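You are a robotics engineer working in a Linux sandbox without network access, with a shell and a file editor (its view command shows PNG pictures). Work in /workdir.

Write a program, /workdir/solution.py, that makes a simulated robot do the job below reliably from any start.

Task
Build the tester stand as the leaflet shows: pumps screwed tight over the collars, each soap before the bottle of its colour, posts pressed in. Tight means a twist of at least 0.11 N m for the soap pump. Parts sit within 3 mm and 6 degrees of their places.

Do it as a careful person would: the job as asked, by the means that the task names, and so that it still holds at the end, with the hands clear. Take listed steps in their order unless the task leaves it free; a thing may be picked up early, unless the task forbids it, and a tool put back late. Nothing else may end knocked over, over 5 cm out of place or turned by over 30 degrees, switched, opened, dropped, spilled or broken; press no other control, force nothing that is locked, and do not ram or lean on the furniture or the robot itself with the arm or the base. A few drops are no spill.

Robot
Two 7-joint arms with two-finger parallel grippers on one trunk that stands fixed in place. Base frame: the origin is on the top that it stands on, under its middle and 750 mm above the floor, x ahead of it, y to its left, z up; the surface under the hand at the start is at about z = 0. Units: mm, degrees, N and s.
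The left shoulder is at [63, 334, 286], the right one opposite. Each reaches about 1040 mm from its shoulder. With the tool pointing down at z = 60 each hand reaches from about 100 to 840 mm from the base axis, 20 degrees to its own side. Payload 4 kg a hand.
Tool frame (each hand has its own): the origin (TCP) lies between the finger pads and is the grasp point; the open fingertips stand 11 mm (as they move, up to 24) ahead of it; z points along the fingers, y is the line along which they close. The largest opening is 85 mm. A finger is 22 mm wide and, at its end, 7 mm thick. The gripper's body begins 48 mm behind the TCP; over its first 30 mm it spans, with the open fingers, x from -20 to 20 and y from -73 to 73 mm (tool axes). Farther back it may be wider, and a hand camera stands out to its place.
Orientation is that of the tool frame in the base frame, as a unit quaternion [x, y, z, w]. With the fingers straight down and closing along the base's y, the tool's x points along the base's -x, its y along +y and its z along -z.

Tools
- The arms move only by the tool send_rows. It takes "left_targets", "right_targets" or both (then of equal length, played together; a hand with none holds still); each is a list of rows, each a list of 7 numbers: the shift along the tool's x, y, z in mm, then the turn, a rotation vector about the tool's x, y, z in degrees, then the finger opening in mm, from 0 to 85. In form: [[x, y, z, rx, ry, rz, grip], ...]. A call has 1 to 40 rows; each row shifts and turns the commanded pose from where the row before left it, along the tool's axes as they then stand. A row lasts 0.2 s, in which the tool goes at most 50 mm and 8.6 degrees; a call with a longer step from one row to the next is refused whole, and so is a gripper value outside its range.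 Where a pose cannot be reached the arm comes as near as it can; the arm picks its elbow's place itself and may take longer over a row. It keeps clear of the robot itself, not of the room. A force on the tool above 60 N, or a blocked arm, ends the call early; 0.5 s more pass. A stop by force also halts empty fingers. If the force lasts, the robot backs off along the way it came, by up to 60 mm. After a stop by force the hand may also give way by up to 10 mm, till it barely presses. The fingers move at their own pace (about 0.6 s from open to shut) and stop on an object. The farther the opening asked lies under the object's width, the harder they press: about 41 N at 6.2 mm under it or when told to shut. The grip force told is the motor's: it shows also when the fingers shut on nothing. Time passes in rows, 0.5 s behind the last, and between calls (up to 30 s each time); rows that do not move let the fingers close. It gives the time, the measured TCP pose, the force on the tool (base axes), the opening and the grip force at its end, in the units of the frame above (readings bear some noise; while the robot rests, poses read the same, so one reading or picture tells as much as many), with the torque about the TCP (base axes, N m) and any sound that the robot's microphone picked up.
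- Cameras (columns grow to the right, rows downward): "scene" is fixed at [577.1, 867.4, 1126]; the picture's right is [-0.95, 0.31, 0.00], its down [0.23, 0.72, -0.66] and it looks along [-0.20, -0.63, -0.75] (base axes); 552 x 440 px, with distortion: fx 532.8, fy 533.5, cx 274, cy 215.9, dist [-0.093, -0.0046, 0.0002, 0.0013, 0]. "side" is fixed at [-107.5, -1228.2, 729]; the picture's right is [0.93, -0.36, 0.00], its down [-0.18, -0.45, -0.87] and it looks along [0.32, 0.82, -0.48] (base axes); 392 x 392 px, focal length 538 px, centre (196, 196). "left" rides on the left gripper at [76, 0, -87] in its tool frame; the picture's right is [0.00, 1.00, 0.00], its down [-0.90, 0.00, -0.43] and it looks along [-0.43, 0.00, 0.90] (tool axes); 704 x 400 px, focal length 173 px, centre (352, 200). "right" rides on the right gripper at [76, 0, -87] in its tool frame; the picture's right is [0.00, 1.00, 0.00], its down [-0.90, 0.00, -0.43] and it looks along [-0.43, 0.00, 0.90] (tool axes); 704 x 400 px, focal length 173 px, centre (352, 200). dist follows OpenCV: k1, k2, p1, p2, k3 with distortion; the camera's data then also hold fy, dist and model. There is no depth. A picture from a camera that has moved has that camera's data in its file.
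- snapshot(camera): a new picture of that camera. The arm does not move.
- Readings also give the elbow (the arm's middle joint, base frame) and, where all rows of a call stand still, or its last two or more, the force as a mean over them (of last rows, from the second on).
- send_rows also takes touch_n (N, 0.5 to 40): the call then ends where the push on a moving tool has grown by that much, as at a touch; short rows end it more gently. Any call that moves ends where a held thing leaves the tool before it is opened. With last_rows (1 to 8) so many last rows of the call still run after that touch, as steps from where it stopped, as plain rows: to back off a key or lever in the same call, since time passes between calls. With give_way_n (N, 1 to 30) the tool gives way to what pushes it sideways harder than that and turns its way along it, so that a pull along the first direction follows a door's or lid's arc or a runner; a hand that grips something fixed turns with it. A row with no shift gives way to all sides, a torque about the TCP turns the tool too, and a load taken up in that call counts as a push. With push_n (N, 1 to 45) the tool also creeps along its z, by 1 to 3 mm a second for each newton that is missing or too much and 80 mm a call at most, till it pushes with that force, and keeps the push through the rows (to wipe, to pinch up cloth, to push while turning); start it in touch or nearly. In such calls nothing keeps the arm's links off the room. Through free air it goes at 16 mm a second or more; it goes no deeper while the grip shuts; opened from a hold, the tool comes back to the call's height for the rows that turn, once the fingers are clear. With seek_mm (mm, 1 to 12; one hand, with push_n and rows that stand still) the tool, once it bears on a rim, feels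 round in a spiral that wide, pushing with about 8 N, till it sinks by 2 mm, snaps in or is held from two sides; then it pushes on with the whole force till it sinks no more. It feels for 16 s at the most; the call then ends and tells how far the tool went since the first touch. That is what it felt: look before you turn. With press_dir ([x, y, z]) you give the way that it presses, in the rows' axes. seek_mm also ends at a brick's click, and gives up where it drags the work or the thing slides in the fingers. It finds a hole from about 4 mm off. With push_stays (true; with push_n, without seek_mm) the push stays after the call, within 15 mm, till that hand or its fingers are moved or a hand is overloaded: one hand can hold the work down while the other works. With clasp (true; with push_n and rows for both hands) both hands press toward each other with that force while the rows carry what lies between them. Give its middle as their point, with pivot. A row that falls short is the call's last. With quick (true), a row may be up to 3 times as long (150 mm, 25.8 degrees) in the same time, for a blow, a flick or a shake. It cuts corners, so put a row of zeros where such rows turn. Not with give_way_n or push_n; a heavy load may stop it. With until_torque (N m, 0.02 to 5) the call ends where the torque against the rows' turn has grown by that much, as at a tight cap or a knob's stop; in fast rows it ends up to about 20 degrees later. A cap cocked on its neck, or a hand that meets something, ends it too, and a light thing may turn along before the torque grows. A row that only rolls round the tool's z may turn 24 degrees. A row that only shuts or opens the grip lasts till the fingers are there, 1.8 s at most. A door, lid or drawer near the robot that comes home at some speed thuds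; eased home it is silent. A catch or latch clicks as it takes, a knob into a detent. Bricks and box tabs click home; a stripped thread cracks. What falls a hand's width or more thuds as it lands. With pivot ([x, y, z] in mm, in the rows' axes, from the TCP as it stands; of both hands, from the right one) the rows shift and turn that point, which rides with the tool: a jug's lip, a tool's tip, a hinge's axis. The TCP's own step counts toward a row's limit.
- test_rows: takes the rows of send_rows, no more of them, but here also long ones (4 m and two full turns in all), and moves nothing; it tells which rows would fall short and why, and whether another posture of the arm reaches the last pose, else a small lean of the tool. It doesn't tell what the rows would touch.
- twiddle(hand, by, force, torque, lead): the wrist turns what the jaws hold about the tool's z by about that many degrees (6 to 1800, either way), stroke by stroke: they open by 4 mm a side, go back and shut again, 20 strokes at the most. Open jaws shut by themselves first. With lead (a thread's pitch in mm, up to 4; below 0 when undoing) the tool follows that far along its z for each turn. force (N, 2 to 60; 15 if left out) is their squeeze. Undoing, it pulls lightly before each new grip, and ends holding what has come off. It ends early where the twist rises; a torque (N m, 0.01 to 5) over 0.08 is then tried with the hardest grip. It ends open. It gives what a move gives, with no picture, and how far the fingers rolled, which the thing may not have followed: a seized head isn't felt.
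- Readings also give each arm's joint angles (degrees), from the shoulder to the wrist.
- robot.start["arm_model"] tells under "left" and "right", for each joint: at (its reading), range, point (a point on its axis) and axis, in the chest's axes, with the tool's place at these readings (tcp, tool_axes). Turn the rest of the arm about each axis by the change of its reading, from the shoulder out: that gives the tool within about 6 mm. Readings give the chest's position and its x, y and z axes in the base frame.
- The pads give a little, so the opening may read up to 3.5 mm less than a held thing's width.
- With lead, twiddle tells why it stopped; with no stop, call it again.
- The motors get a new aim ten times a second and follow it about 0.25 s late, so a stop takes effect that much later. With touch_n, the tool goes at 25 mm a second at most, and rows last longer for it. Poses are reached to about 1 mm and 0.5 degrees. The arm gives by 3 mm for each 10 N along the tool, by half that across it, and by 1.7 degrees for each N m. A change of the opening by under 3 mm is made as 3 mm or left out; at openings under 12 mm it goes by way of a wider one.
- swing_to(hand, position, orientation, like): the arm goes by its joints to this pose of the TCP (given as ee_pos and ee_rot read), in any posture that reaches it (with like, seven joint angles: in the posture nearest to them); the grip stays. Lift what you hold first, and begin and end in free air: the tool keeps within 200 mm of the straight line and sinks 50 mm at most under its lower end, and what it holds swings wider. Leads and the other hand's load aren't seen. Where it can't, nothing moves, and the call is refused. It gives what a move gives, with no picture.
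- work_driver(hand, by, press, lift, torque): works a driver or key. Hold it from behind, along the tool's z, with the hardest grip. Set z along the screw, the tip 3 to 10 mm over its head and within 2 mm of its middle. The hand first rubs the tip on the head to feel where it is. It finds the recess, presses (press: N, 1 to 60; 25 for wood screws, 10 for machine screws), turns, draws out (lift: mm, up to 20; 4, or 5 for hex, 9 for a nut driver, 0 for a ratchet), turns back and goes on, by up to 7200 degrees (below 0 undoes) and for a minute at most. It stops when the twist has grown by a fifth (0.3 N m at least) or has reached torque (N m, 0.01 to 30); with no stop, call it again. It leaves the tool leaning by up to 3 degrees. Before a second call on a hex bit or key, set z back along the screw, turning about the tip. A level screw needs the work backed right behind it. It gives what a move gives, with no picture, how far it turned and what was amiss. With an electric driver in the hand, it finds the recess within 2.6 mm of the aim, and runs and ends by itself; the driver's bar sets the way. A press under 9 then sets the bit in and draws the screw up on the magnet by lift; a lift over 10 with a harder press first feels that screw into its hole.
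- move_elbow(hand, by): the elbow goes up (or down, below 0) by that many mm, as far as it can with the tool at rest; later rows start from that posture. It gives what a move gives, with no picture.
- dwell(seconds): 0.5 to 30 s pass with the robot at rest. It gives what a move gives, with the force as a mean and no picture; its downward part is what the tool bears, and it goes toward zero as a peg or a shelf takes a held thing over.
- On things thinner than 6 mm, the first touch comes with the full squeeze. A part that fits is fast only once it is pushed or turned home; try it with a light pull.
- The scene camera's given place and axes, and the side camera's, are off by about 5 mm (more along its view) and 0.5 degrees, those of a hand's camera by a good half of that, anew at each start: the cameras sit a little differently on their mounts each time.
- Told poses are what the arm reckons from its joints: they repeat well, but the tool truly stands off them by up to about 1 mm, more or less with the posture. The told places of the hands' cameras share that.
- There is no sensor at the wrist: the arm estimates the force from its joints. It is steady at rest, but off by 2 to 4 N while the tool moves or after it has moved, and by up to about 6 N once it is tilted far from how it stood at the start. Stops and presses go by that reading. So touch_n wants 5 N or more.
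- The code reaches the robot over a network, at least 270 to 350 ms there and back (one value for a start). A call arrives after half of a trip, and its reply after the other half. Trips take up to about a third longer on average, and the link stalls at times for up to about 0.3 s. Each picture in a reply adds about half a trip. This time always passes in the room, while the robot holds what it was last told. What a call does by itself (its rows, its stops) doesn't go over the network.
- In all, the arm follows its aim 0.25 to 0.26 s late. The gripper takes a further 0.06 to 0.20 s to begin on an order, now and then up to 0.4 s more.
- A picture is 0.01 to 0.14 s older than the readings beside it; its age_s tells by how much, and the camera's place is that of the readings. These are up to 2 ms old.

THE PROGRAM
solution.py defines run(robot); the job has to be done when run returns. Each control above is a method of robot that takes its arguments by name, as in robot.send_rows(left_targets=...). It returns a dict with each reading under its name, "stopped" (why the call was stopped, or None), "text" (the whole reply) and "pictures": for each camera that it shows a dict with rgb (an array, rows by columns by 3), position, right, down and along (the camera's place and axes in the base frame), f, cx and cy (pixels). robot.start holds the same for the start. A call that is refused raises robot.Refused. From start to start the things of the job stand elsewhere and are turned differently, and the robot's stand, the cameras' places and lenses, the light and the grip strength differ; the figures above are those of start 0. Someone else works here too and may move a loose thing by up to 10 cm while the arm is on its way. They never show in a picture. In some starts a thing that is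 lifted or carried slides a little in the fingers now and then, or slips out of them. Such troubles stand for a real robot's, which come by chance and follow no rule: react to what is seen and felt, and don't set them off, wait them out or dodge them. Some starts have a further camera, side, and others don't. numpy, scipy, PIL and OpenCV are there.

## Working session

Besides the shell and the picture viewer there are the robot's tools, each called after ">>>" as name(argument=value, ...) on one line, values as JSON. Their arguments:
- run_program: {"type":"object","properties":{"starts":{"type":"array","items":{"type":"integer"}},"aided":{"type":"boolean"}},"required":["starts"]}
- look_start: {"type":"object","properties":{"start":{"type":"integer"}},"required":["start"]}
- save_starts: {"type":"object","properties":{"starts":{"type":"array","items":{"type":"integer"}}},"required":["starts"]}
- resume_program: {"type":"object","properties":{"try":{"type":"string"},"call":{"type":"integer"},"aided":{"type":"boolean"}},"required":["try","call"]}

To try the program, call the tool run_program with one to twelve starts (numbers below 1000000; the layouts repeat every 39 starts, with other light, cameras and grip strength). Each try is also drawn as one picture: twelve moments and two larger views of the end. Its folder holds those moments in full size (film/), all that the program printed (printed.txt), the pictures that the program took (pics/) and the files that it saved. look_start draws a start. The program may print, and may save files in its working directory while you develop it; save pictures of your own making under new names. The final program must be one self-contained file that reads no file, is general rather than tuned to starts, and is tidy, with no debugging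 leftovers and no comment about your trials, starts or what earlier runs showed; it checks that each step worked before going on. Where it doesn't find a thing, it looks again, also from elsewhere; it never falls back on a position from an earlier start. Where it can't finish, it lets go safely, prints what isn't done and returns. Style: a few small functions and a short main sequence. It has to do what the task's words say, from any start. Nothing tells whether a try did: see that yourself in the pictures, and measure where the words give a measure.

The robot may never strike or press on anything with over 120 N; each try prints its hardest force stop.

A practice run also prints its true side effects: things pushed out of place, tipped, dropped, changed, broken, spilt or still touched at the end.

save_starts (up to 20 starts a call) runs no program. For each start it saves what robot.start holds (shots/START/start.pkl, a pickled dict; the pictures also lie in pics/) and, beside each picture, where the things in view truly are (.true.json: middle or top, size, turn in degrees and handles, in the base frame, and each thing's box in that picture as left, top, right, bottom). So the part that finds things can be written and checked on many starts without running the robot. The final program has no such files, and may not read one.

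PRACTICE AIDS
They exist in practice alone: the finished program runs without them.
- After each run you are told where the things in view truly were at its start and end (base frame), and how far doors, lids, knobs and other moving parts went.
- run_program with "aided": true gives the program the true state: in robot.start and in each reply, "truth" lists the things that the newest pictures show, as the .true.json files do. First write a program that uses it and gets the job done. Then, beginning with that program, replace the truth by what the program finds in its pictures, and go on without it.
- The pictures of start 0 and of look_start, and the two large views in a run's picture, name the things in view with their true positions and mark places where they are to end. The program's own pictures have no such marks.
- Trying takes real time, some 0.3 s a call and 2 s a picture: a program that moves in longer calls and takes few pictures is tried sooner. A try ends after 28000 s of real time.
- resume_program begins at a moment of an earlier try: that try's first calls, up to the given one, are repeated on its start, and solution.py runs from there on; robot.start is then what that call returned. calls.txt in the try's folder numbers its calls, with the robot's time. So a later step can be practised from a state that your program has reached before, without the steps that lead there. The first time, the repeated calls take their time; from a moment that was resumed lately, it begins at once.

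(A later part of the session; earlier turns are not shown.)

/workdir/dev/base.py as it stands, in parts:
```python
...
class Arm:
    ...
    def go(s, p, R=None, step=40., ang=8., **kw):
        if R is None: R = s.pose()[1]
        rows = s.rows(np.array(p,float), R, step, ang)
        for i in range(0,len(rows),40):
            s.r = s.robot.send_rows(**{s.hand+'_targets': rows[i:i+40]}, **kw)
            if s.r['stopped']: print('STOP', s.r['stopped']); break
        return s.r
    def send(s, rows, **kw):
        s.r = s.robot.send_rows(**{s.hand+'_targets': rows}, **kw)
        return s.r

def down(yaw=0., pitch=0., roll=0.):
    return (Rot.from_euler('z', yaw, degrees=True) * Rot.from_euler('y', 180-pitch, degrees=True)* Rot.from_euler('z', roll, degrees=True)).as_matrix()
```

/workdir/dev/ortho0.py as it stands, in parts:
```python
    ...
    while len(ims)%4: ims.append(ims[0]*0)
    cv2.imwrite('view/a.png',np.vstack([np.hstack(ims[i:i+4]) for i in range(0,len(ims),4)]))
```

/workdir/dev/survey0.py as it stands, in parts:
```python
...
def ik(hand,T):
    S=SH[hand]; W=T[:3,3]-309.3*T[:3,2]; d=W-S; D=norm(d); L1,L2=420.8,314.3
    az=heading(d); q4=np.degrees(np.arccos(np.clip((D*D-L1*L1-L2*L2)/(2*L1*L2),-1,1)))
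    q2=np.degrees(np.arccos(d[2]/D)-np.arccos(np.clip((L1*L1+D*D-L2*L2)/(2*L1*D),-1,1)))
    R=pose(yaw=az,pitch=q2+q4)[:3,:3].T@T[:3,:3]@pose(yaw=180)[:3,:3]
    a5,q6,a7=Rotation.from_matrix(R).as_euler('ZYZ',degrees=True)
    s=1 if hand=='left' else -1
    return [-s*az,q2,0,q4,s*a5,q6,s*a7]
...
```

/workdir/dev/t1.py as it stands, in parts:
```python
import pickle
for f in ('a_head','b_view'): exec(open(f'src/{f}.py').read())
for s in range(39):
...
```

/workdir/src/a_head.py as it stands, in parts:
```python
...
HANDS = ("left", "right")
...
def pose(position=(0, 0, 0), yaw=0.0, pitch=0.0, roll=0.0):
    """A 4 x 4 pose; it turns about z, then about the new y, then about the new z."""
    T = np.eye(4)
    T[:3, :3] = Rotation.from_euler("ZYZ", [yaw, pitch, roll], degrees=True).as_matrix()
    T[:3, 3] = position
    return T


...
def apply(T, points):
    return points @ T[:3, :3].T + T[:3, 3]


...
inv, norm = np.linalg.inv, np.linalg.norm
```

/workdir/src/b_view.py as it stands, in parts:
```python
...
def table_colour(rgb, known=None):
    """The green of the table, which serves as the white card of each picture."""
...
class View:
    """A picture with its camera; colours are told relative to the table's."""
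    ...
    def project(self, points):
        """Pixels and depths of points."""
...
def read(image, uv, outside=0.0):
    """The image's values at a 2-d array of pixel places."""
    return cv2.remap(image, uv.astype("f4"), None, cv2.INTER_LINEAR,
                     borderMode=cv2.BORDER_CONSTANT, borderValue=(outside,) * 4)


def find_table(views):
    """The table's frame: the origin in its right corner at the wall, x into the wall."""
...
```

>>> run_program(starts=[0,1,3,4,6,10,11,14,18,20,22,37])

```text
start 0: the program ran to its end; ended at 67 s after 26 calls; force stops 0; side effects: none; picture: runs/007_start0/film.png
truly, at the start (base frame, mm): tester stand base middle [328.0, -116.0, 18.0], turned 84.0 degrees; ginger tester bottle middle [191.0, 422.0, 46.0], turned 128.0 degrees; tester collar middle [256.0, 334.0, 5.0], turned -77.0 degrees; soap dish middle [154.0, -68.0, 9.0], turned -102.0 degrees; round ginger soap middle [284.0, -424.0, 11.0], turned 176.0 degrees; lotus tester bottle middle [326.0, 163.0, 46.0], turned -105.0 degrees; tester collar middle [149.0, 81.0, 5.0], turned 65.0 degrees; soap dish middle [336.0, -519.0, 9.0], turned -158.0 degrees; round lotus soap middle [536.0, -341.0, 11.0], turned -17.0 degrees; seaweed tester bottle middle [180.0, 147.0, 46.0], turned 87.0 degrees; tester collar middle [60.0, 194.0, 5.0], turned 10.0 degrees; soap dish middle [233.0, -349.0, 9.0], turned -27.0 degrees; round seaweed soap middle [223.0, -513.0, 11.0], turned -66.0 degrees; scent strip holder middle [421.0, -459.0, 37.0], turned 32.0 degrees; hand care sign middle [465.0, -370.0, 36.0], turned -90.0 degrees; soap pump middle [232.0, 266.0, 12.0], turned -37.0 degrees
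truly, at the end (base frame, mm): tester stand base middle [328.0, -116.0, 18.0], turned 84.0 degrees; ginger tester bottle middle [191.0, 422.0, 46.0], turned 128.0 degrees; tester collar middle [256.0, 334.0, 5.0], turned -77.0 degrees; soap dish middle [154.0, -68.0, 9.0], turned -102.0 degrees; round ginger soap middle [284.0, -424.0, 11.0], turned 176.0 degrees; lotus tester bottle middle [326.0, 163.0, 46.0], turned -105.0 degrees; tester collar middle [149.0, 81.0, 5.0], turned 65.0 degrees; soap dish middle [336.0, -519.0, 9.0], turned -158.0 degrees; round lotus soap middle [536.0, -341.0, 11.0], turned -17.0 degrees; seaweed tester bottle middle [180.0, 147.0, 46.0], turned 87.0 degrees; tester collar middle [60.0, 194.0, 5.0], turned 10.0 degrees; soap dish middle [233.0, -349.0, 9.0], turned -27.0 degrees; round seaweed soap middle [223.0, -513.0, 11.0], turned -66.0 degrees; scent strip holder middle [421.0, -459.0, 37.0], turned 32.0 degrees; hand care sign middle [465.0, -370.0, 36.0], turned -90.0 degrees; soap pump middle [232.0, 266.0, 12.0], turned -37.0 degrees

start 1: the program ran to its end; ended at 65 s after 26 calls; force stops 0; side effects: none; picture: runs/007_start1/film.png
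truly, at the start (base frame, mm): tester stand base middle [350.0, 0.0, 18.0], turned -90.0 degrees; ginger tester bottle middle [557.0, 480.0, 46.0], turned -53.0 degrees; tester collar middle [285.0, 304.0, 5.0], turned 107.0 degrees; soap dish middle [129.0, 69.0, 9.0], turned -65.0 degrees; round ginger soap middle [385.0, -338.0, 11.0], turned -109.0 degrees; lotus tester bottle middle [130.0, 160.0, 46.0], turned 17.0 degrees; tester collar middle [203.0, 154.0, 5.0], turned 106.0 degrees; soap dish middle [312.0, -393.0, 9.0], turned 11.0 degrees; round lotus soap middle [194.0, -365.0, 11.0], turned 32.0 degrees; seaweed tester bottle middle [231.0, 467.0, 46.0], turned 52.0 degrees; tester collar middle [300.0, 370.0, 5.0], turned 126.0 degrees; soap dish middle [109.0, -470.0, 9.0], turned -136.0 degrees; round seaweed soap middle [632.0, -253.0, 11.0], turned -99.0 degrees; scent strip holder middle [238.0, -209.0, 37.0], turned 22.0 degrees; hand care sign middle [465.0, -320.0, 36.0], turned -90.0 degrees; soap pump middle [295.0, 536.0, 17.0], turned 167.0 degrees
truly, at the end (base frame, mm): tester stand base middle [350.0, 0.0, 18.0], turned -90.0 degrees; ginger tester bottle middle [557.0, 480.0, 46.0], turned -53.0 degrees; tester collar middle [285.0, 304.0, 5.0], turned 107.0 degrees; soap dish middle [129.0, 69.0, 9.0], turned -65.0 degrees; round ginger soap middle [385.0, -338.0, 11.0], turned -109.0 degrees; lotus tester bottle middle [130.0, 160.0, 46.0], turned 17.0 degrees; tester collar middle [203.0, 154.0, 5.0], turned 106.0 degrees; soap dish middle [312.0, -393.0, 9.0], turned 11.0 degrees; round lotus soap middle [194.0, -365.0, 11.0], turned 32.0 degrees; seaweed tester bottle middle [231.0, 467.0, 46.0], turned 52.0 degrees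; tester collar middle [300.0, 370.0, 5.0], turned 126.0 degrees; soap dish middle [109.0, -470.0, 9.0], turned -136.0 degrees; round seaweed soap middle [632.0, -253.0, 11.0], turned -99.0 degrees; scent strip holder middle [238.0, -209.0, 37.0], turned 22.0 degrees; hand care sign middle [465.0, -320.0, 36.0], turned -90.0 degrees; soap pump middle [295.0, 536.0, 17.0], turned 167.0 degrees

start 3: the program ran to its end; ended at 66 s after 26 calls; force stops 0; side effects: none; picture: runs/007_start3/film.png
truly, at the start (base frame, mm): tester stand base middle [397.0, -350.0, 18.0], turned -93.0 degrees; ginger tester bottle middle [153.0, 4.0, 46.0], turned -84.0 degrees; tester collar middle [121.0, -124.0, 5.0], turned -9.0 degrees; soap dish middle [223.0, -310.0, 9.0], turned 141.0 degrees; round ginger soap middle [402.0, -723.0, 11.0], turned 172.0 degrees; lotus tester bottle middle [649.0, -106.0, 46.0], turned 75.0 degrees; tester collar middle [217.0, 92.0, 5.0], turned -14.0 degrees; soap dish middle [169.0, -738.0, 9.0], turned 94.0 degrees; round lotus soap middle [128.0, -608.0, 11.0], turned 137.0 degrees; seaweed tester bottle middle [375.0, -116.0, 46.0], turned 16.0 degrees; tester collar middle [271.0, -118.0, 5.0], turned 104.0 degrees; soap dish middle [387.0, -618.0, 9.0], turned 169.0 degrees; round seaweed soap middle [170.0, -427.0, 11.0], turned 122.0 degrees; scent strip holder middle [279.0, -581.0, 37.0], turned -173.0 degrees; hand care sign middle [504.0, -663.0, 36.0], turned -90.0 degrees; soap pump middle [556.0, 154.0, 12.0], turned 2.0 degrees
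truly, at the end (base frame, mm): tester stand base middle [397.0, -350.0, 18.0], turned -93.0 degrees; ginger tester bottle middle [153.0, 4.0, 46.0], turned -84.0 degrees; tester collar middle [121.0, -124.0, 5.0], turned -9.0 degrees; soap dish middle [223.0, -310.0, 9.0], turned 141.0 degrees; round ginger soap middle [402.0, -723.0, 11.0], turned 172.0 degrees; lotus tester bottle middle [649.0, -106.0, 46.0], turned 75.0 degrees; tester collar middle [217.0, 92.0, 5.0], turned -14.0 degrees; soap dish middle [169.0, -738.0, 9.0], turned 94.0 degrees; round lotus soap middle [128.0, -608.0, 11.0], turned 137.0 degrees; seaweed tester bottle middle [375.0, -116.0, 46.0], turned 16.0 degrees; tester collar middle [271.0, -118.0, 5.0], turned 104.0 degrees; soap dish middle [387.0, -618.0, 9.0], turned 169.0 degrees; round seaweed soap middle [170.0, -427.0, 11.0], turned 122.0 degrees; scent strip holder middle [279.0, -581.0, 37.0], turned -173.0 degrees; hand care sign middle [504.0, -663.0, 36.0], turned -90.0 degrees; soap pump middle [556.0, 154.0, 12.0], turned 2.0 degrees

start 4: the program crashed; ended at 42 s after 16 calls; force stops 1, the hardest at 60 N; side effects: none; picture: runs/007_start4/film.png
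truly, at the start (base frame, mm): tester stand base middle [335.0, 87.0, 18.0], turned -133.0 degrees; ginger tester bottle middle [600.0, 359.0, 46.0], turned 29.0 degrees; tester collar middle [631.0, 443.0, 5.0], turned 13.0 degrees; soap dish middle [-2.0, 206.0, 9.0], turned -55.0 degrees; round ginger soap middle [69.0, 138.0, 11.0], turned -20.0 degrees; lotus tester bottle middle [239.0, 389.0, 46.0], turned 166.0 degrees; tester collar middle [205.0, 306.0, 5.0], turned 77.0 degrees; soap dish middle [-69.0, -198.0, 9.0], turned 12.0 degrees; round lotus soap middle [178.0, -246.0, 11.0], turned 39.0 degrees; seaweed tester bottle middle [447.0, 319.0, 46.0], turned -71.0 degrees; tester collar middle [371.0, 346.0, 5.0], turned -113.0 degrees; soap dish middle [-101.0, 55.0, 9.0], turned -120.0 degrees; round seaweed soap middle [149.0, 193.0, 11.0], turned -93.0 degrees; scent strip holder middle [111.0, -19.0, 37.0], turned -38.0 degrees; hand care sign middle [142.0, -138.0, 36.0], turned -156.0 degrees; soap pump middle [604.0, 161.0, 10.0], turned -67.0 degrees
truly, at the end (base frame, mm): tester stand base middle [335.0, 87.0, 18.0], turned -133.0 degrees; ginger tester bottle middle [600.0, 359.0, 46.0], turned 29.0 degrees; tester collar middle [631.0, 443.0, 5.0], turned 13.0 degrees; soap dish middle [-2.0, 206.0, 9.0], turned -55.0 degrees; round ginger soap middle [69.0, 138.0, 11.0], turned -20.0 degrees; lotus tester bottle middle [239.0, 389.0, 46.0], turned 166.0 degrees; tester collar middle [205.0, 306.0, 5.0], turned 77.0 degrees; soap dish middle [-69.0, -198.0, 9.0], turned 12.0 degrees; round lotus soap middle [178.0, -246.0, 11.0], turned 39.0 degrees; seaweed tester bottle middle [447.0, 319.0, 46.0], turned -71.0 degrees; tester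 collar middle [371.0, 346.0, 5.0], turned -113.0 degrees; soap dish middle [-101.0, 55.0, 9.0], turned -120.0 degrees; round seaweed soap middle [149.0, 193.0, 11.0], turned -93.0 degrees; scent strip holder middle [111.0, -19.0, 37.0], turned -38.0 degrees; hand care sign middle [142.0, -138.0, 36.0], turned -156.0 degrees; soap pump middle [604.0, 161.0, 10.0], turned -67.0 degrees
stopped in row 6 (right hand): the force on the tool passed its limit at 60 N (the readings are from after the stop); the commanded pose is now the measured one 
None 
None 
Traceback (most recent call last):
  File "solution.py", line 179, in run
    go(h,sp); robot.snapshot(camera=h)
    ~~^^^^^^
  File "solution.py", line 171, in go
    for i in range(0,len(R),40): r=robot.send_rows(**{h+'_targets':R[i:i+40]})
                                   ~~~~~~~~~~~~~~~^^^^^^^^^^^^^^^^^^^^^^^^^^^^
Refused: row 1 steps farther than a row can; nothing moved

start 6: the program ran to its end; ended at 65 s after 26 calls; force stops 0; side effects: none; picture: runs/007_start6/film.png
truly, at the start (base frame, mm): tester stand base middle [416.0, -44.0, 18.0], turned -88.0 degrees; ginger tester bottle middle [210.0, 365.0, 46.0], turned 119.0 degrees; tester collar middle [266.0, -37.0, 5.0], turned 106.0 degrees; soap dish middle [169.0, -89.0, 9.0], turned 46.0 degrees; round ginger soap middle [405.0, -438.0, 11.0], turned -22.0 degrees; lotus tester bottle middle [625.0, 235.0, 46.0], turned -101.0 degrees; tester collar middle [338.0, 420.0, 5.0], turned 20.0 degrees; soap dish middle [205.0, -292.0, 9.0], turned -21.0 degrees; round lotus soap middle [425.0, -526.0, 11.0], turned -151.0 degrees; seaweed tester bottle middle [310.0, 315.0, 46.0], turned -28.0 degrees; tester collar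 middle [160.0, 200.0, 5.0], turned -166.0 degrees; soap dish middle [196.0, -447.0, 9.0], turned 90.0 degrees; round seaweed soap middle [680.0, -344.0, 11.0], turned 158.0 degrees; scent strip holder middle [329.0, -399.0, 37.0], turned -38.0 degrees; hand care sign middle [498.0, -385.0, 36.0], turned -87.0 degrees; soap pump middle [324.0, 289.0, 14.0], turned 129.0 degrees
truly, at the end (base frame, mm): tester stand base middle [416.0, -44.0, 18.0], turned -88.0 degrees; ginger tester bottle middle [210.0, 365.0, 46.0], turned 119.0 degrees; tester collar middle [266.0, -37.0, 5.0], turned 106.0 degrees; soap dish middle [169.0, -89.0, 9.0], turned 46.0 degrees; round ginger soap middle [405.0, -438.0, 11.0], turned -22.0 degrees; lotus tester bottle middle [625.0, 235.0, 46.0], turned -101.0 degrees; tester collar middle [338.0, 420.0, 5.0], turned 20.0 degrees; soap dish middle [205.0, -292.0, 9.0], turned -21.0 degrees; round lotus soap middle [425.0, -526.0, 11.0], turned -151.0 degrees; seaweed tester bottle middle [310.0, 315.0, 46.0], turned -28.0 degrees; tester collar middle [160.0, 200.0, 5.0], turned -166.0 degrees; soap dish middle [196.0, -447.0, 9.0], turned 90.0 degrees; round seaweed soap middle [680.0, -344.0, 11.0], turned 158.0 degrees; scent strip holder middle [329.0, -399.0, 37.0], turned -38.0 degrees; hand care sign middle [498.0, -385.0, 36.0], turned -87.0 degrees; soap pump middle [324.0, 289.0, 14.0], turned 129.0 degrees

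start 10: the program ran to its end; ended at 66 s after 26 calls; force stops 0; side effects: none; picture: runs/007_start10/film.png
truly, at the start (base frame, mm): tester stand base middle [429.0, 79.0, 18.0], turned -90.0 degrees; ginger tester bottle middle [695.0, 553.0, 46.0], turned 135.0 degrees; tester collar middle [215.0, 332.0, 5.0], turned -105.0 degrees; soap dish middle [149.0, -167.0, 9.0], turned -48.0 degrees; round ginger soap middle [369.0, -254.0, 11.0], turned -176.0 degrees; lotus tester bottle middle [183.0, 413.0, 46.0], turned -142.0 degrees; tester collar middle [225.0, 146.0, 5.0], turned -148.0 degrees; soap dish middle [174.0, -25.0, 9.0], turned -98.0 degrees; round lotus soap middle [245.0, -166.0, 11.0], turned -27.0 degrees; seaweed tester bottle middle [182.0, 230.0, 46.0], turned 83.0 degrees; tester collar middle [387.0, 342.0, 5.0], turned 163.0 degrees; soap dish middle [374.0, -334.0, 9.0], turned -4.0 degrees; round seaweed soap middle [404.0, -178.0, 11.0], turned -73.0 degrees; scent strip holder middle [586.0, -158.0, 37.0], turned -96.0 degrees; hand care sign middle [481.0, -221.0, 36.0], turned -88.0 degrees; soap pump middle [192.0, 334.0, 13.0], turned 74.0 degrees
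truly, at the end (base frame, mm): tester stand base middle [429.0, 79.0, 18.0], turned -90.0 degrees; ginger tester bottle middle [695.0, 553.0, 46.0], turned 135.0 degrees; tester collar middle [215.0, 332.0, 5.0], turned -105.0 degrees; soap dish middle [149.0, -167.0, 9.0], turned -48.0 degrees; round ginger soap middle [369.0, -254.0, 11.0], turned -176.0 degrees; lotus tester bottle middle [183.0, 413.0, 46.0], turned -142.0 degrees; tester collar middle [225.0, 146.0, 5.0], turned -148.0 degrees; soap dish middle [174.0, -25.0, 9.0], turned -98.0 degrees; round lotus soap middle [245.0, -166.0, 11.0], turned -27.0 degrees; seaweed tester bottle middle [182.0, 230.0, 46.0], turned 83.0 degrees; tester collar middle [387.0, 342.0, 5.0], turned 163.0 degrees; soap dish middle [374.0, -334.0, 9.0], turned -4.0 degrees; round seaweed soap middle [404.0, -178.0, 11.0], turned -73.0 degrees; scent strip holder middle [586.0, -158.0, 37.0], turned -96.0 degrees; hand care sign middle [481.0, -221.0, 36.0], turned -88.0 degrees; soap pump middle [192.0, 334.0, 13.0], turned 74.0 degrees

start 11: the program ran to its end; ended at 64 s after 26 calls; force stops 0; side effects: none; picture: runs/007_start11/film.png
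truly, at the start (base frame, mm): tester stand base middle [378.0, 48.0, 18.0], turned -89.0 degrees; ginger tester bottle middle [311.0, 453.0, 46.0], turned -171.0 degrees; tester collar middle [381.0, 426.0, 5.0], turned 145.0 degrees; soap dish middle [419.0, -279.0, 9.0], turned -124.0 degrees; round ginger soap middle [358.0, -423.0, 11.0], turned -115.0 degrees; lotus tester bottle middle [272.0, 336.0, 46.0], turned -74.0 degrees; tester collar middle [108.0, 201.0, 5.0], turned 175.0 degrees; soap dish middle [304.0, -263.0, 9.0], turned 179.0 degrees; round lotus soap middle [440.0, -171.0, 11.0], turned 115.0 degrees; seaweed tester bottle middle [187.0, 164.0, 46.0], turned 127.0 degrees; tester collar middle [387.0, 283.0, 5.0], turned -143.0 degrees; soap dish middle [193.0, -294.0, 9.0], turned -52.0 degrees; round seaweed soap middle [145.0, -53.0, 11.0], turned -45.0 degrees; scent strip holder middle [506.0, -427.0, 37.0], turned -8.0 degrees; hand care sign middle [505.0, -257.0, 36.0], turned -91.0 degrees; soap pump middle [255.0, 244.0, 12.0], turned -66.0 degrees
truly, at the end (base frame, mm): tester stand base middle [378.0, 48.0, 18.0], turned -89.0 degrees; ginger tester bottle middle [311.0, 453.0, 46.0], turned -171.0 degrees; tester collar middle [381.0, 426.0, 5.0], turned 145.0 degrees; soap dish middle [419.0, -279.0, 9.0], turned -124.0 degrees; round ginger soap middle [358.0, -423.0, 11.0], turned -115.0 degrees; lotus tester bottle middle [272.0, 336.0, 46.0], turned -74.0 degrees; tester collar middle [108.0, 201.0, 5.0], turned 175.0 degrees; soap dish middle [304.0, -263.0, 9.0], turned 179.0 degrees; round lotus soap middle [440.0, -171.0, 11.0], turned 115.0 degrees; seaweed tester bottle middle [187.0, 164.0, 46.0], turned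 127.0 degrees; tester collar middle [387.0, 283.0, 5.0], turned -143.0 degrees; soap dish middle [193.0, -294.0, 9.0], turned -52.0 degrees; round seaweed soap middle [145.0, -53.0, 11.0], turned -45.0 degrees; scent strip holder middle [506.0, -427.0, 37.0], turned -8.0 degrees; hand care sign middle [505.0, -257.0, 36.0], turned -91.0 degrees; soap pump middle [255.0, 244.0, 12.0], turned -66.0 degrees

start 14: the program ran to its end; ended at 67 s after 27 calls; force stops 0; side effects: none; picture: runs/007_start14/film.png
truly, at the start (base frame, mm): tester stand base middle [338.0, 88.0, 18.0], turned -92.0 degrees; ginger tester bottle middle [312.0, 409.0, 46.0], turned -121.0 degrees; tester collar middle [158.0, 509.0, 5.0], turned 67.0 degrees; soap dish middle [386.0, -279.0, 9.0], turned -135.0 degrees; round ginger soap middle [271.0, -391.0, 11.0], turned -133.0 degrees; lotus tester bottle middle [159.0, 313.0, 46.0], turned -120.0 degrees; tester collar middle [146.0, 170.0, 5.0], turned 70.0 degrees; soap dish middle [122.0, 54.0, 9.0], turned 2.0 degrees; round lotus soap middle [116.0, -84.0, 11.0], turned 51.0 degrees; seaweed tester bottle middle [76.0, 422.0, 46.0], turned 26.0 degrees; tester collar middle [348.0, 311.0, 5.0], turned -13.0 degrees; soap dish middle [322.0, -154.0, 9.0], turned -89.0 degrees; round seaweed soap middle [549.0, -229.0, 11.0], turned 70.0 degrees; scent strip holder middle [258.0, -224.0, 37.0], turned -86.0 degrees; hand care sign middle [466.0, -268.0, 36.0], turned -90.0 degrees; soap pump middle [304.0, 333.0, 12.0], turned 140.0 degrees
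truly, at the end (base frame, mm): tester stand base middle [338.0, 88.0, 18.0], turned -92.0 degrees; ginger tester bottle middle [312.0, 409.0, 46.0], turned -121.0 degrees; tester collar middle [158.0, 509.0, 5.0], turned 67.0 degrees; soap dish middle [386.0, -279.0, 9.0], turned -135.0 degrees; round ginger soap middle [271.0, -391.0, 11.0], turned -133.0 degrees; lotus tester bottle middle [159.0, 313.0, 46.0], turned -120.0 degrees; tester collar middle [146.0, 170.0, 5.0], turned 70.0 degrees; soap dish middle [122.0, 54.0, 9.0], turned 2.0 degrees; round lotus soap middle [116.0, -84.0, 11.0], turned 51.0 degrees; seaweed tester bottle middle [76.0, 422.0, 46.0], turned 26.0 degrees; tester collar middle [348.0, 311.0, 5.0], turned -13.0 degrees; soap dish middle [322.0, -154.0, 9.0], turned -89.0 degrees; round seaweed soap middle [549.0, -229.0, 11.0], turned 70.0 degrees; scent strip holder middle [258.0, -224.0, 37.0], turned -86.0 degrees; hand care sign middle [466.0, -268.0, 36.0], turned -90.0 degrees; soap pump middle [304.0, 333.0, 12.0], turned 140.0 degrees

start 18: the program ran to its end; ended at 66 s after 26 calls; force stops 0; side effects: none; picture: runs/007_start18/film.png
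truly, at the start (base frame, mm): tester stand base middle [367.0, 100.0, 18.0], turned 173.0 degrees; ginger tester bottle middle [339.0, 624.0, 46.0], turned -114.0 degrees; tester collar middle [587.0, 420.0, 5.0], turned -83.0 degrees; soap dish middle [378.0, -71.0, 9.0], turned -10.0 degrees; round ginger soap middle [596.0, -274.0, 11.0], turned 179.0 degrees; lotus tester bottle middle [299.0, 405.0, 46.0], turned -30.0 degrees; tester collar middle [220.0, 450.0, 5.0], turned -60.0 degrees; soap dish middle [412.0, -172.0, 9.0], turned 26.0 degrees; round lotus soap middle [285.0, -366.0, 11.0], turned 146.0 degrees; seaweed tester bottle middle [150.0, 268.0, 46.0], turned -177.0 degrees; tester collar middle [209.0, 546.0, 5.0], turned -172.0 degrees; soap dish middle [212.0, -147.0, 9.0], turned -100.0 degrees; round seaweed soap middle [462.0, -89.0, 11.0], turned 165.0 degrees; scent strip holder middle [373.0, -310.0, 37.0], turned 62.0 degrees; hand care sign middle [521.0, -169.0, 36.0], turned -89.0 degrees; soap pump middle [326.0, 349.0, 43.0], turned -144.0 degrees
truly, at the end (base frame, mm): tester stand base middle [367.0, 100.0, 18.0], turned 173.0 degrees; ginger tester bottle middle [339.0, 624.0, 46.0], turned -114.0 degrees; tester collar middle [587.0, 420.0, 5.0], turned -83.0 degrees; soap dish middle [378.0, -71.0, 9.0], turned -10.0 degrees; round ginger soap middle [596.0, -274.0, 11.0], turned 179.0 degrees; lotus tester bottle middle [299.0, 405.0, 46.0], turned -30.0 degrees; tester collar middle [220.0, 450.0, 5.0], turned -60.0 degrees; soap dish middle [412.0, -172.0, 9.0], turned 26.0 degrees; round lotus soap middle [285.0, -366.0, 11.0], turned 146.0 degrees; seaweed tester bottle middle [150.0, 268.0, 46.0], turned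 -177.0 degrees; tester collar middle [209.0, 546.0, 5.0], turned -172.0 degrees; soap dish middle [212.0, -147.0, 9.0], turned -100.0 degrees; round seaweed soap middle [462.0, -89.0, 11.0], turned 165.0 degrees; scent strip holder middle [373.0, -310.0, 37.0], turned 62.0 degrees; hand care sign middle [521.0, -169.0, 36.0], turned -89.0 degrees; soap pump middle [326.0, 349.0, 43.0], turned -144.0 degrees

start 20: the program ran to its end; ended at 67 s after 26 calls; force stops 0; side effects: none; picture: runs/007_start20/film.png
truly, at the start (base frame, mm): tester stand base middle [402.0, 142.0, 18.0], turned -91.0 degrees; ginger tester bottle middle [410.0, 584.0, 46.0], turned 6.0 degrees; tester collar middle [265.0, 593.0, 5.0], turned 145.0 degrees; soap dish middle [268.0, -150.0, 9.0], turned 81.0 degrees; round ginger soap middle [156.0, -278.0, 11.0], turned -127.0 degrees; lotus tester bottle middle [293.0, 474.0, 46.0], turned -71.0 degrees; tester collar middle [253.0, 272.0, 5.0], turned 61.0 degrees; soap dish middle [196.0, 60.0, 9.0], turned 17.0 degrees; round lotus soap middle [451.0, -300.0, 11.0], turned -111.0 degrees; seaweed tester bottle middle [190.0, 175.0, 46.0], turned -80.0 degrees; tester collar middle [316.0, 337.0, 5.0], turned -170.0 degrees; soap dish middle [405.0, -224.0, 9.0], turned -92.0 degrees; round seaweed soap middle [114.0, 40.0, 11.0], turned -93.0 degrees; scent strip holder middle [449.0, -104.0, 37.0], turned -19.0 degrees; hand care sign middle [547.0, -206.0, 36.0], turned -68.0 degrees; soap pump middle [542.0, 460.0, 55.0], turned -90.0 degrees
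truly, at the end (base frame, mm): tester stand base middle [402.0, 142.0, 18.0], turned -91.0 degrees; ginger tester bottle middle [410.0, 584.0, 46.0], turned 6.0 degrees; tester collar middle [265.0, 593.0, 5.0], turned 145.0 degrees; soap dish middle [268.0, -150.0, 9.0], turned 81.0 degrees; round ginger soap middle [156.0, -278.0, 11.0], turned -127.0 degrees; lotus tester bottle middle [293.0, 474.0, 46.0], turned -71.0 degrees; tester collar middle [253.0, 272.0, 5.0], turned 61.0 degrees; soap dish middle [196.0, 60.0, 9.0], turned 17.0 degrees; round lotus soap middle [451.0, -300.0, 11.0], turned -111.0 degrees; seaweed tester bottle middle [190.0, 175.0, 46.0], turned -80.0 degrees; tester collar middle [316.0, 337.0, 5.0], turned -170.0 degrees; soap dish middle [405.0, -224.0, 9.0], turned -92.0 degrees; round seaweed soap middle [114.0, 40.0, 11.0], turned -93.0 degrees; scent strip holder middle [449.0, -104.0, 37.0], turned -19.0 degrees; hand care sign middle [547.0, -206.0, 36.0], turned -68.0 degrees; soap pump middle [542.0, 460.0, 55.0], turned -90.0 degrees

start 22: the program ran to its end; ended at 64 s after 26 calls; force stops 0; side effects: none; picture: runs/007_start22/film.png
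truly, at the start (base frame, mm): tester stand base middle [417.0, -64.0, 18.0], turned 94.0 degrees; ginger tester bottle middle [114.0, 109.0, 46.0], turned -136.0 degrees; tester collar middle [172.0, 29.0, 5.0], turned 112.0 degrees; soap dish middle [158.0, -78.0, 9.0], turned 15.0 degrees; round ginger soap middle [341.0, -330.0, 11.0], turned -145.0 degrees; lotus tester bottle middle [354.0, 321.0, 46.0], turned -115.0 degrees; tester collar middle [240.0, -54.0, 5.0], turned 29.0 degrees; soap dish middle [441.0, -476.0, 9.0], turned -3.0 degrees; round lotus soap middle [249.0, -415.0, 11.0], turned -92.0 degrees; seaweed tester bottle middle [339.0, 234.0, 46.0], turned -69.0 degrees; tester collar middle [597.0, 270.0, 5.0], turned -35.0 degrees; soap dish middle [313.0, -530.0, 9.0], turned -150.0 degrees; round seaweed soap middle [468.0, -327.0, 11.0], turned 5.0 degrees; scent strip holder middle [159.0, -293.0, 37.0], turned 154.0 degrees; hand care sign middle [537.0, -402.0, 36.0], turned -94.0 degrees; soap pump middle [296.0, 276.0, 43.0], turned 35.0 degrees
truly, at the end (base frame, mm): tester stand base middle [417.0, -64.0, 18.0], turned 94.0 degrees; ginger tester bottle middle [114.0, 109.0, 46.0], turned -136.0 degrees; tester collar middle [172.0, 29.0, 5.0], turned 112.0 degrees; soap dish middle [158.0, -78.0, 9.0], turned 15.0 degrees; round ginger soap middle [341.0, -330.0, 11.0], turned -145.0 degrees; lotus tester bottle middle [354.0, 321.0, 46.0], turned -115.0 degrees; tester collar middle [240.0, -54.0, 5.0], turned 29.0 degrees; soap dish middle [441.0, -476.0, 9.0], turned -3.0 degrees; round lotus soap middle [249.0, -415.0, 11.0], turned -92.0 degrees; seaweed tester bottle middle [339.0, 234.0, 46.0], turned -69.0 degrees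; tester collar middle [597.0, 270.0, 5.0], turned -35.0 degrees; soap dish middle [313.0, -530.0, 9.0], turned -150.0 degrees; round seaweed soap middle [468.0, -327.0, 11.0], turned 5.0 degrees; scent strip holder middle [159.0, -293.0, 37.0], turned 154.0 degrees; hand care sign middle [537.0, -402.0, 36.0], turned -94.0 degrees; soap pump middle [296.0, 276.0, 43.0], turned 35.0 degrees

start 37: the program ran to its end; ended at 65 s after 26 calls; force stops 0; side effects: none; picture: runs/007_start37/film.png
truly, at the start (base frame, mm): tester stand base middle [418.0, 53.0, 18.0], turned -92.0 degrees; ginger tester bottle middle [676.0, 329.0, 46.0], turned -6.0 degrees; tester collar middle [184.0, 300.0, 5.0], turned 84.0 degrees; soap dish middle [375.0, -376.0, 9.0], turned -99.0 degrees; round ginger soap middle [299.0, -422.0, 11.0], turned -88.0 degrees; lotus tester bottle middle [173.0, 193.0, 46.0], turned 98.0 degrees; tester collar middle [274.0, 260.0, 5.0], turned -153.0 degrees; soap dish middle [272.0, -238.0, 9.0], turned 106.0 degrees; round lotus soap middle [202.0, 49.0, 11.0], turned 154.0 degrees; seaweed tester bottle middle [297.0, 524.0, 46.0], turned -164.0 degrees; tester collar middle [389.0, 314.0, 5.0], turned -112.0 degrees; soap dish middle [101.0, -12.0, 9.0], turned -122.0 degrees; round seaweed soap middle [604.0, -224.0, 11.0], turned 134.0 degrees; scent strip holder middle [356.0, -198.0, 37.0], turned 73.0 degrees; hand care sign middle [492.0, -314.0, 36.0], turned -76.0 degrees; soap pump middle [117.0, 335.0, 12.0], turned -145.0 degrees
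truly, at the end (base frame, mm): tester stand base middle [418.0, 53.0, 18.0], turned -92.0 degrees; ginger tester bottle middle [676.0, 329.0, 46.0], turned -6.0 degrees; tester collar middle [184.0, 300.0, 5.0], turned 84.0 degrees; soap dish middle [375.0, -376.0, 9.0], turned -99.0 degrees; round ginger soap middle [299.0, -422.0, 11.0], turned -88.0 degrees; lotus tester bottle middle [173.0, 193.0, 46.0], turned 98.0 degrees; tester collar middle [274.0, 260.0, 5.0], turned -153.0 degrees; soap dish middle [272.0, -238.0, 9.0], turned 106.0 degrees; round lotus soap middle [202.0, 49.0, 11.0], turned 154.0 degrees; seaweed tester bottle middle [297.0, 524.0, 46.0], turned -164.0 degrees; tester collar middle [389.0, 314.0, 5.0], turned -112.0 degrees; soap dish middle [101.0, -12.0, 9.0], turned -122.0 degrees; round seaweed soap middle [604.0, -224.0, 11.0], turned 134.0 degrees; scent strip holder middle [356.0, -198.0, 37.0], turned 73.0 degrees; hand care sign middle [492.0, -314.0, 36.0], turned -76.0 degrees; soap pump middle [117.0, 335.0, 12.0], turned -145.0 degrees
```

```bash
cd /workdir
cat > dev/common.py <<'E'
import cv2,numpy as np,json,glob,pickle
def load(run, pat='*'):
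    out=[]
    for f in sorted(glob.glob(f'/workdir/runs/{run}/pics/{pat}.png')):
        c=json.load(open(f[:-3]+'json')); c['rgb']=cv2.imread(f)[...,::-1].copy(); c['name']=f.split('/')[-1][:-4]; c['cam']=c['name'].split('_')[1]; out.append(c)
    return out
def truth(s): return json.load(open(f'/workdir/shots/{s%39}/pics/000_scene.true.json'))['things']
def tile(ims,cols,out):
    h=max(i.shape[0] for i in ims); w=max(i.shape[1] for i in ims); rows=(len(ims)+cols-1)//cols
    M=np.zeros((rows*h,cols*w,3),np.uint8)
    for k,i in enumerate(ims): M[k//cols*h:k//cols*h+i.shape[0],k%cols*w:k%cols*w+i.shape[1]]=i
    cv2.imwrite(out,M[...,::-1])
E
cat > dev/t2.py <<'E'
import sys; sys.path.insert(0,'dev')
from common import *
for f in ('a_head','b_view'): exec(open(f'src/{f}.py').read())
ims=[]
for run in sorted(glob.glob('runs/007*')+['runs/006_start2']):
    if run.endswith('start4'): continue
    ds=load(run[5:]); vs=[View(c,table_colour(c['rgb'])) for c in ds]
    TB=find_table(vs[:4] if ds[3]['cam']=='side' else vs[:3])
    vs=[v for v,c in zip(vs,ds) if not c['name'].startswith('000')]
    S=1.6
    U,V=np.meshgrid(np.arange(1230,560,-S),np.arange(0,-730,-S)); P=apply(TB,np.dstack([V,U,0*U+12]))
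    out=np.zeros(U.shape+(3,),'u1'); best=np.full(U.shape,1e9)
    for v in vs:
        uv,z=v.project(P); ok=(uv[...,0]>0)&(uv[...,0]<703)&(uv[...,1]>0)&(uv[...,1]<225)
        cost=norm(P-v.T[:3,3],axis=-1)+1e10*~ok; m=cost<best; out[m]=read(v.rgb,uv)[m]; best[m]=cost[m]
    cv2.putText(out,run.split('start')[1],(3,18),0,0.6,(255,0,0),2); ims.append(out)
tile(ims,4,'view/a.png')
E
python3 dev/t2.py
```

```text
(no output)
```

View /workdir/view/a.png

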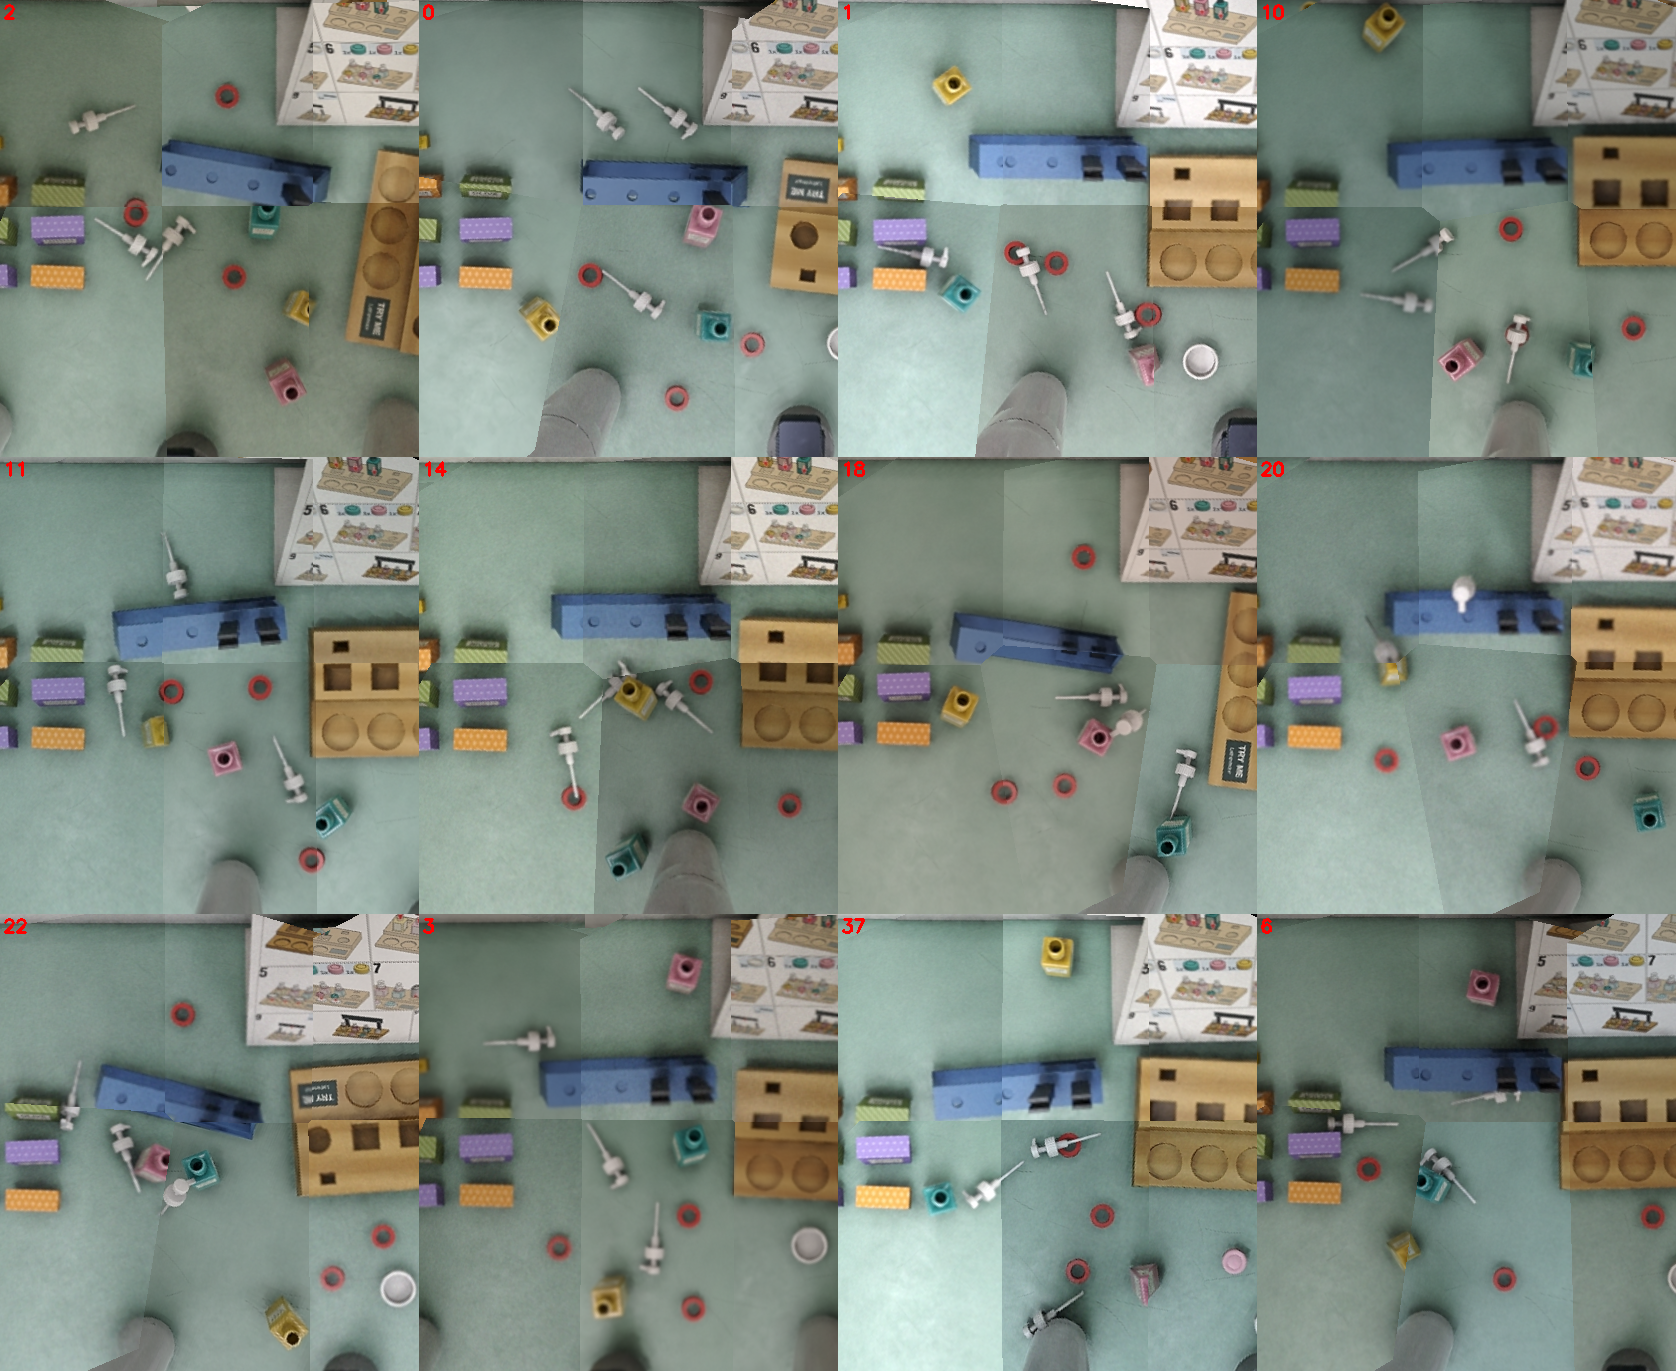

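```bash
cd /workdir
cat > dev/t3.py <<'E'
import sys; sys.path.insert(0,'dev')
from common import *
for f in ('a_head','b_view'): exec(open(f'src/{f}.py').read())
D={}; tc=[]
for run in sorted(glob.glob('runs/007*')):
    s=int(run.split('start')[1]); ds=[c for c in load(run[5:]) if c['cam'] in HANDS]
    known={}
    for c in ds:
        known[c['cam']]=t=table_colour(c['rgb'],known.get(c['cam'])); v=View(c,t)
        if s in(0,14) and c['cam']=='left': print(s,t.round(3),end=';')
        for th in truth(s):
            n=th['name']; T=pose([*th['centre'][:2],0],th['yaw']); a=np.arange(0,6.28,.5)
            ring=lambda r,z: np.c_[r*np.cos(a),r*np.sin(a),z+0*a]
            if 'bottle' in n: P=np.r_[ring(17,72)]
            elif 'collar' in n: P=ring(15.5,10)
            elif 'dish' in n: P=np.r_[ring(26,18),ring(10,4)]
            elif 'round' in n: P=ring(10,22)
            elif 'base' in n: P=np.r_[ring(10,36)+[0,60,0],ring(6,16)+[0,-90,0]]
            elif 'holder' in n: P=ring(10,70)
            elif 'pump' in n: continue
            else: continue
            uv,z=v.project(apply(T,P)[None])
            if not((uv[...,0]>100)&(uv[...,0]<600)&(uv[...,1]>0)&(uv[...,1]<225)).all(): continue
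            D.setdefault(n,[]).append(np.median(read(v.colour,uv)[0],axis=0))
print()
for n,x in D.items(): print(n,len(x),*np.percentile(x,[5,50,95],axis=0).T.round(2))
# hue picture
c=load('004_start0','050_left')[0]; v=View(c,table_colour(c['rgb']))
for n,(x,y) in dict(rack=(440,155),rackside=(300,140),post=(358,158),pump=(440,207),orange=(590,35),purple=(580,95),green=(575,145),leaf=(330,250),tryme=(240,160),pocket=(178,78),collar=(490,33)).items(): print(n,v.colour[y,x].round(2),end='; ')
E
python3 dev/t3.py
```

```text
0 [0.128 0.06  5.153];0 [0.121 0.055 4.979];0 [0.123 0.058 5.079];0 [0.129 0.063 5.041];0 [0.129 0.063 4.97 ];0 [0.128 0.06  5.122];14 [0.128 0.091 5.094];14 [0.134 0.101 4.939];14 [0.128 0.089 5.062];14 [0.135 0.097 5.115];14 [0.136 0.094 5.016];14 [0.132 0.088 5.161];14 [0.128 0.084 5.14 ];
tester stand base 87 [-0.39 -0.33 -0.3 ] [0.22 0.37 0.47] [-0.23 -0.09  0.01]
tester collar 145 [-0.98 -0.74 -0.42] [-0.06 -0.02  0.02] [-1.04 -0.69 -0.27]
round ginger soap 48 [-0.28 -0.25 -0.23] [0.34 0.43 0.54] [0.05 0.14 0.19]
lotus tester bottle 37 [-0.6  -0.47 -0.4 ] [-0.19 -0.17 -0.13] [-0.56 -0.37 -0.15]
soap dish 128 [-0.16 -0.14 -0.13] [-0.08 -0.05 -0.04] [0.06 0.17 0.34]
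round lotus soap 49 [-0.42 -0.37 -0.34] [-0.16 -0.13 -0.12] [-0.07  0.03  0.09]
scent strip holder 52 [-0.19 -0.16 -0.11] [-0.05 -0.03 -0.02] [-0.89 -0.47 -0.17]
round seaweed soap 59 [0.23 0.36 0.43] [-0.07 -0.06 -0.05] [-0.12  0.01  0.13]
seaweed tester bottle 32 [0.22 0.47 0.63] [-0.06 -0.05 -0.02] [-0.52 -0.31 -0.07]
ginger tester bottle 29 [-0.33 -0.29 -0.22] [0.3  0.68 0.83] [-0.29 -0.14  0.05]
rack [ 0.21 -0.47 -0.55]; rackside [ 0.16 -0.36 -0.25]; post [-0.13 -0.11 -1.58]; pump [-0.15 -0.06 -0.01]; orange [-0.65  0.86 -0.77]; purple [-0.28 -0.57 -0.8 ]; green [ 0.05  0.7  -0.47]; leaf [-0.16 -0.05  0.24]; tryme [ 0.03 -0.   -0.83]; pocket [-0.46  0.47 -1.08]; collar [-0.98 -0.03 -0.82]; 
```

```bash
cd /workdir
cat dev/base.py > solution.py; cat >> solution.py <<'E'
def camgo(A, cam, R):
    p=np.array(cam)-R@np.array([76,0,-87.])
    r=A.go(p,R); A.r=A.send([[0,0,0,0,0,0,A.grip]]*2)
    A.robot.snapshot(camera=A.hand)
def run(robot):
    L=Arm(robot,'left'); Rr=Arm(robot,'right')
    # posts at about (415,90),(415,145)
    camgo(L,(415,118,330),down(0,-15))
    camgo(L,(410,118,270),down(0,-25))
    L.go([380,118,300]); camgo(L,(250,118,250),down(0,10))
    L.go([400,200,330]); L.go([420,260,330],down(-90,0)); camgo(L,(415,280,240),down(-90,10))
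    L.go([300,270,300]); camgo(L,(232,266,150),down(-90,-15)); camgo(L,(232,330,135),down(-90,0))
    L.go([300,230,250]); camgo(L,(326,290,170),down(-90,10))
    L.go([330,200,330]); camgo(L,(330,-60,260),down(-90,-10)); camgo(L,(330,-116,200),down(-90,-20));  L.go([330,200,330])
    Rr.r=L.r
    Rr.go([412,-472,330]); camgo(Rr,(330,-440,180),down(0,10))
    camgo(Rr,(230,-400,130),down(0,0)); camgo(Rr,(200,-349,125),down(0,0))
    Rr.go([300,-400,300]); Rr.go([400,-400,300],down(90,0));Rr.go([480,-400,300],down(180,0)); camgo(Rr,(590,-370,190),down(180,0)); camgo(Rr,(425,-459,200),down(180,-15))
    camgo(Rr,(380,-116,260),down(180,-10))
    # finger and servo tests
    Rr.go([300,-250,200],down(180,0))
    for g in (60,40,20,0):
        Rr.grip=g; r=Rr.send([[0,0,0,0,0,0,g]]); print(g,r['right_width'],r['right_grip_force'],r['time_s']); robot.snapshot(camera='right')
    for k in range(4):
        r=Rr.go([330,-320,40]); print(r['right_ee_pos'],r['right_wrist_force'],r['time_s'])
        r=robot.dwell(seconds=0.5); Rr.r=r; print('  ',r['right_ee_pos'],r['right_wrist_force'])
    for tn in (5,8):
        r=Rr.send([[0,0,2,0,0,0,0]]*12,touch_n=tn); print(r['text'][:260]); print(r['right_ee_pos'],r['right_wrist_force'])
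        r=Rr.go([330,-320,40]); print(r['right_ee_pos'],r['right_wrist_force'])
    Rr.go([330,-320,200])
E
```

```text
(no output)
```

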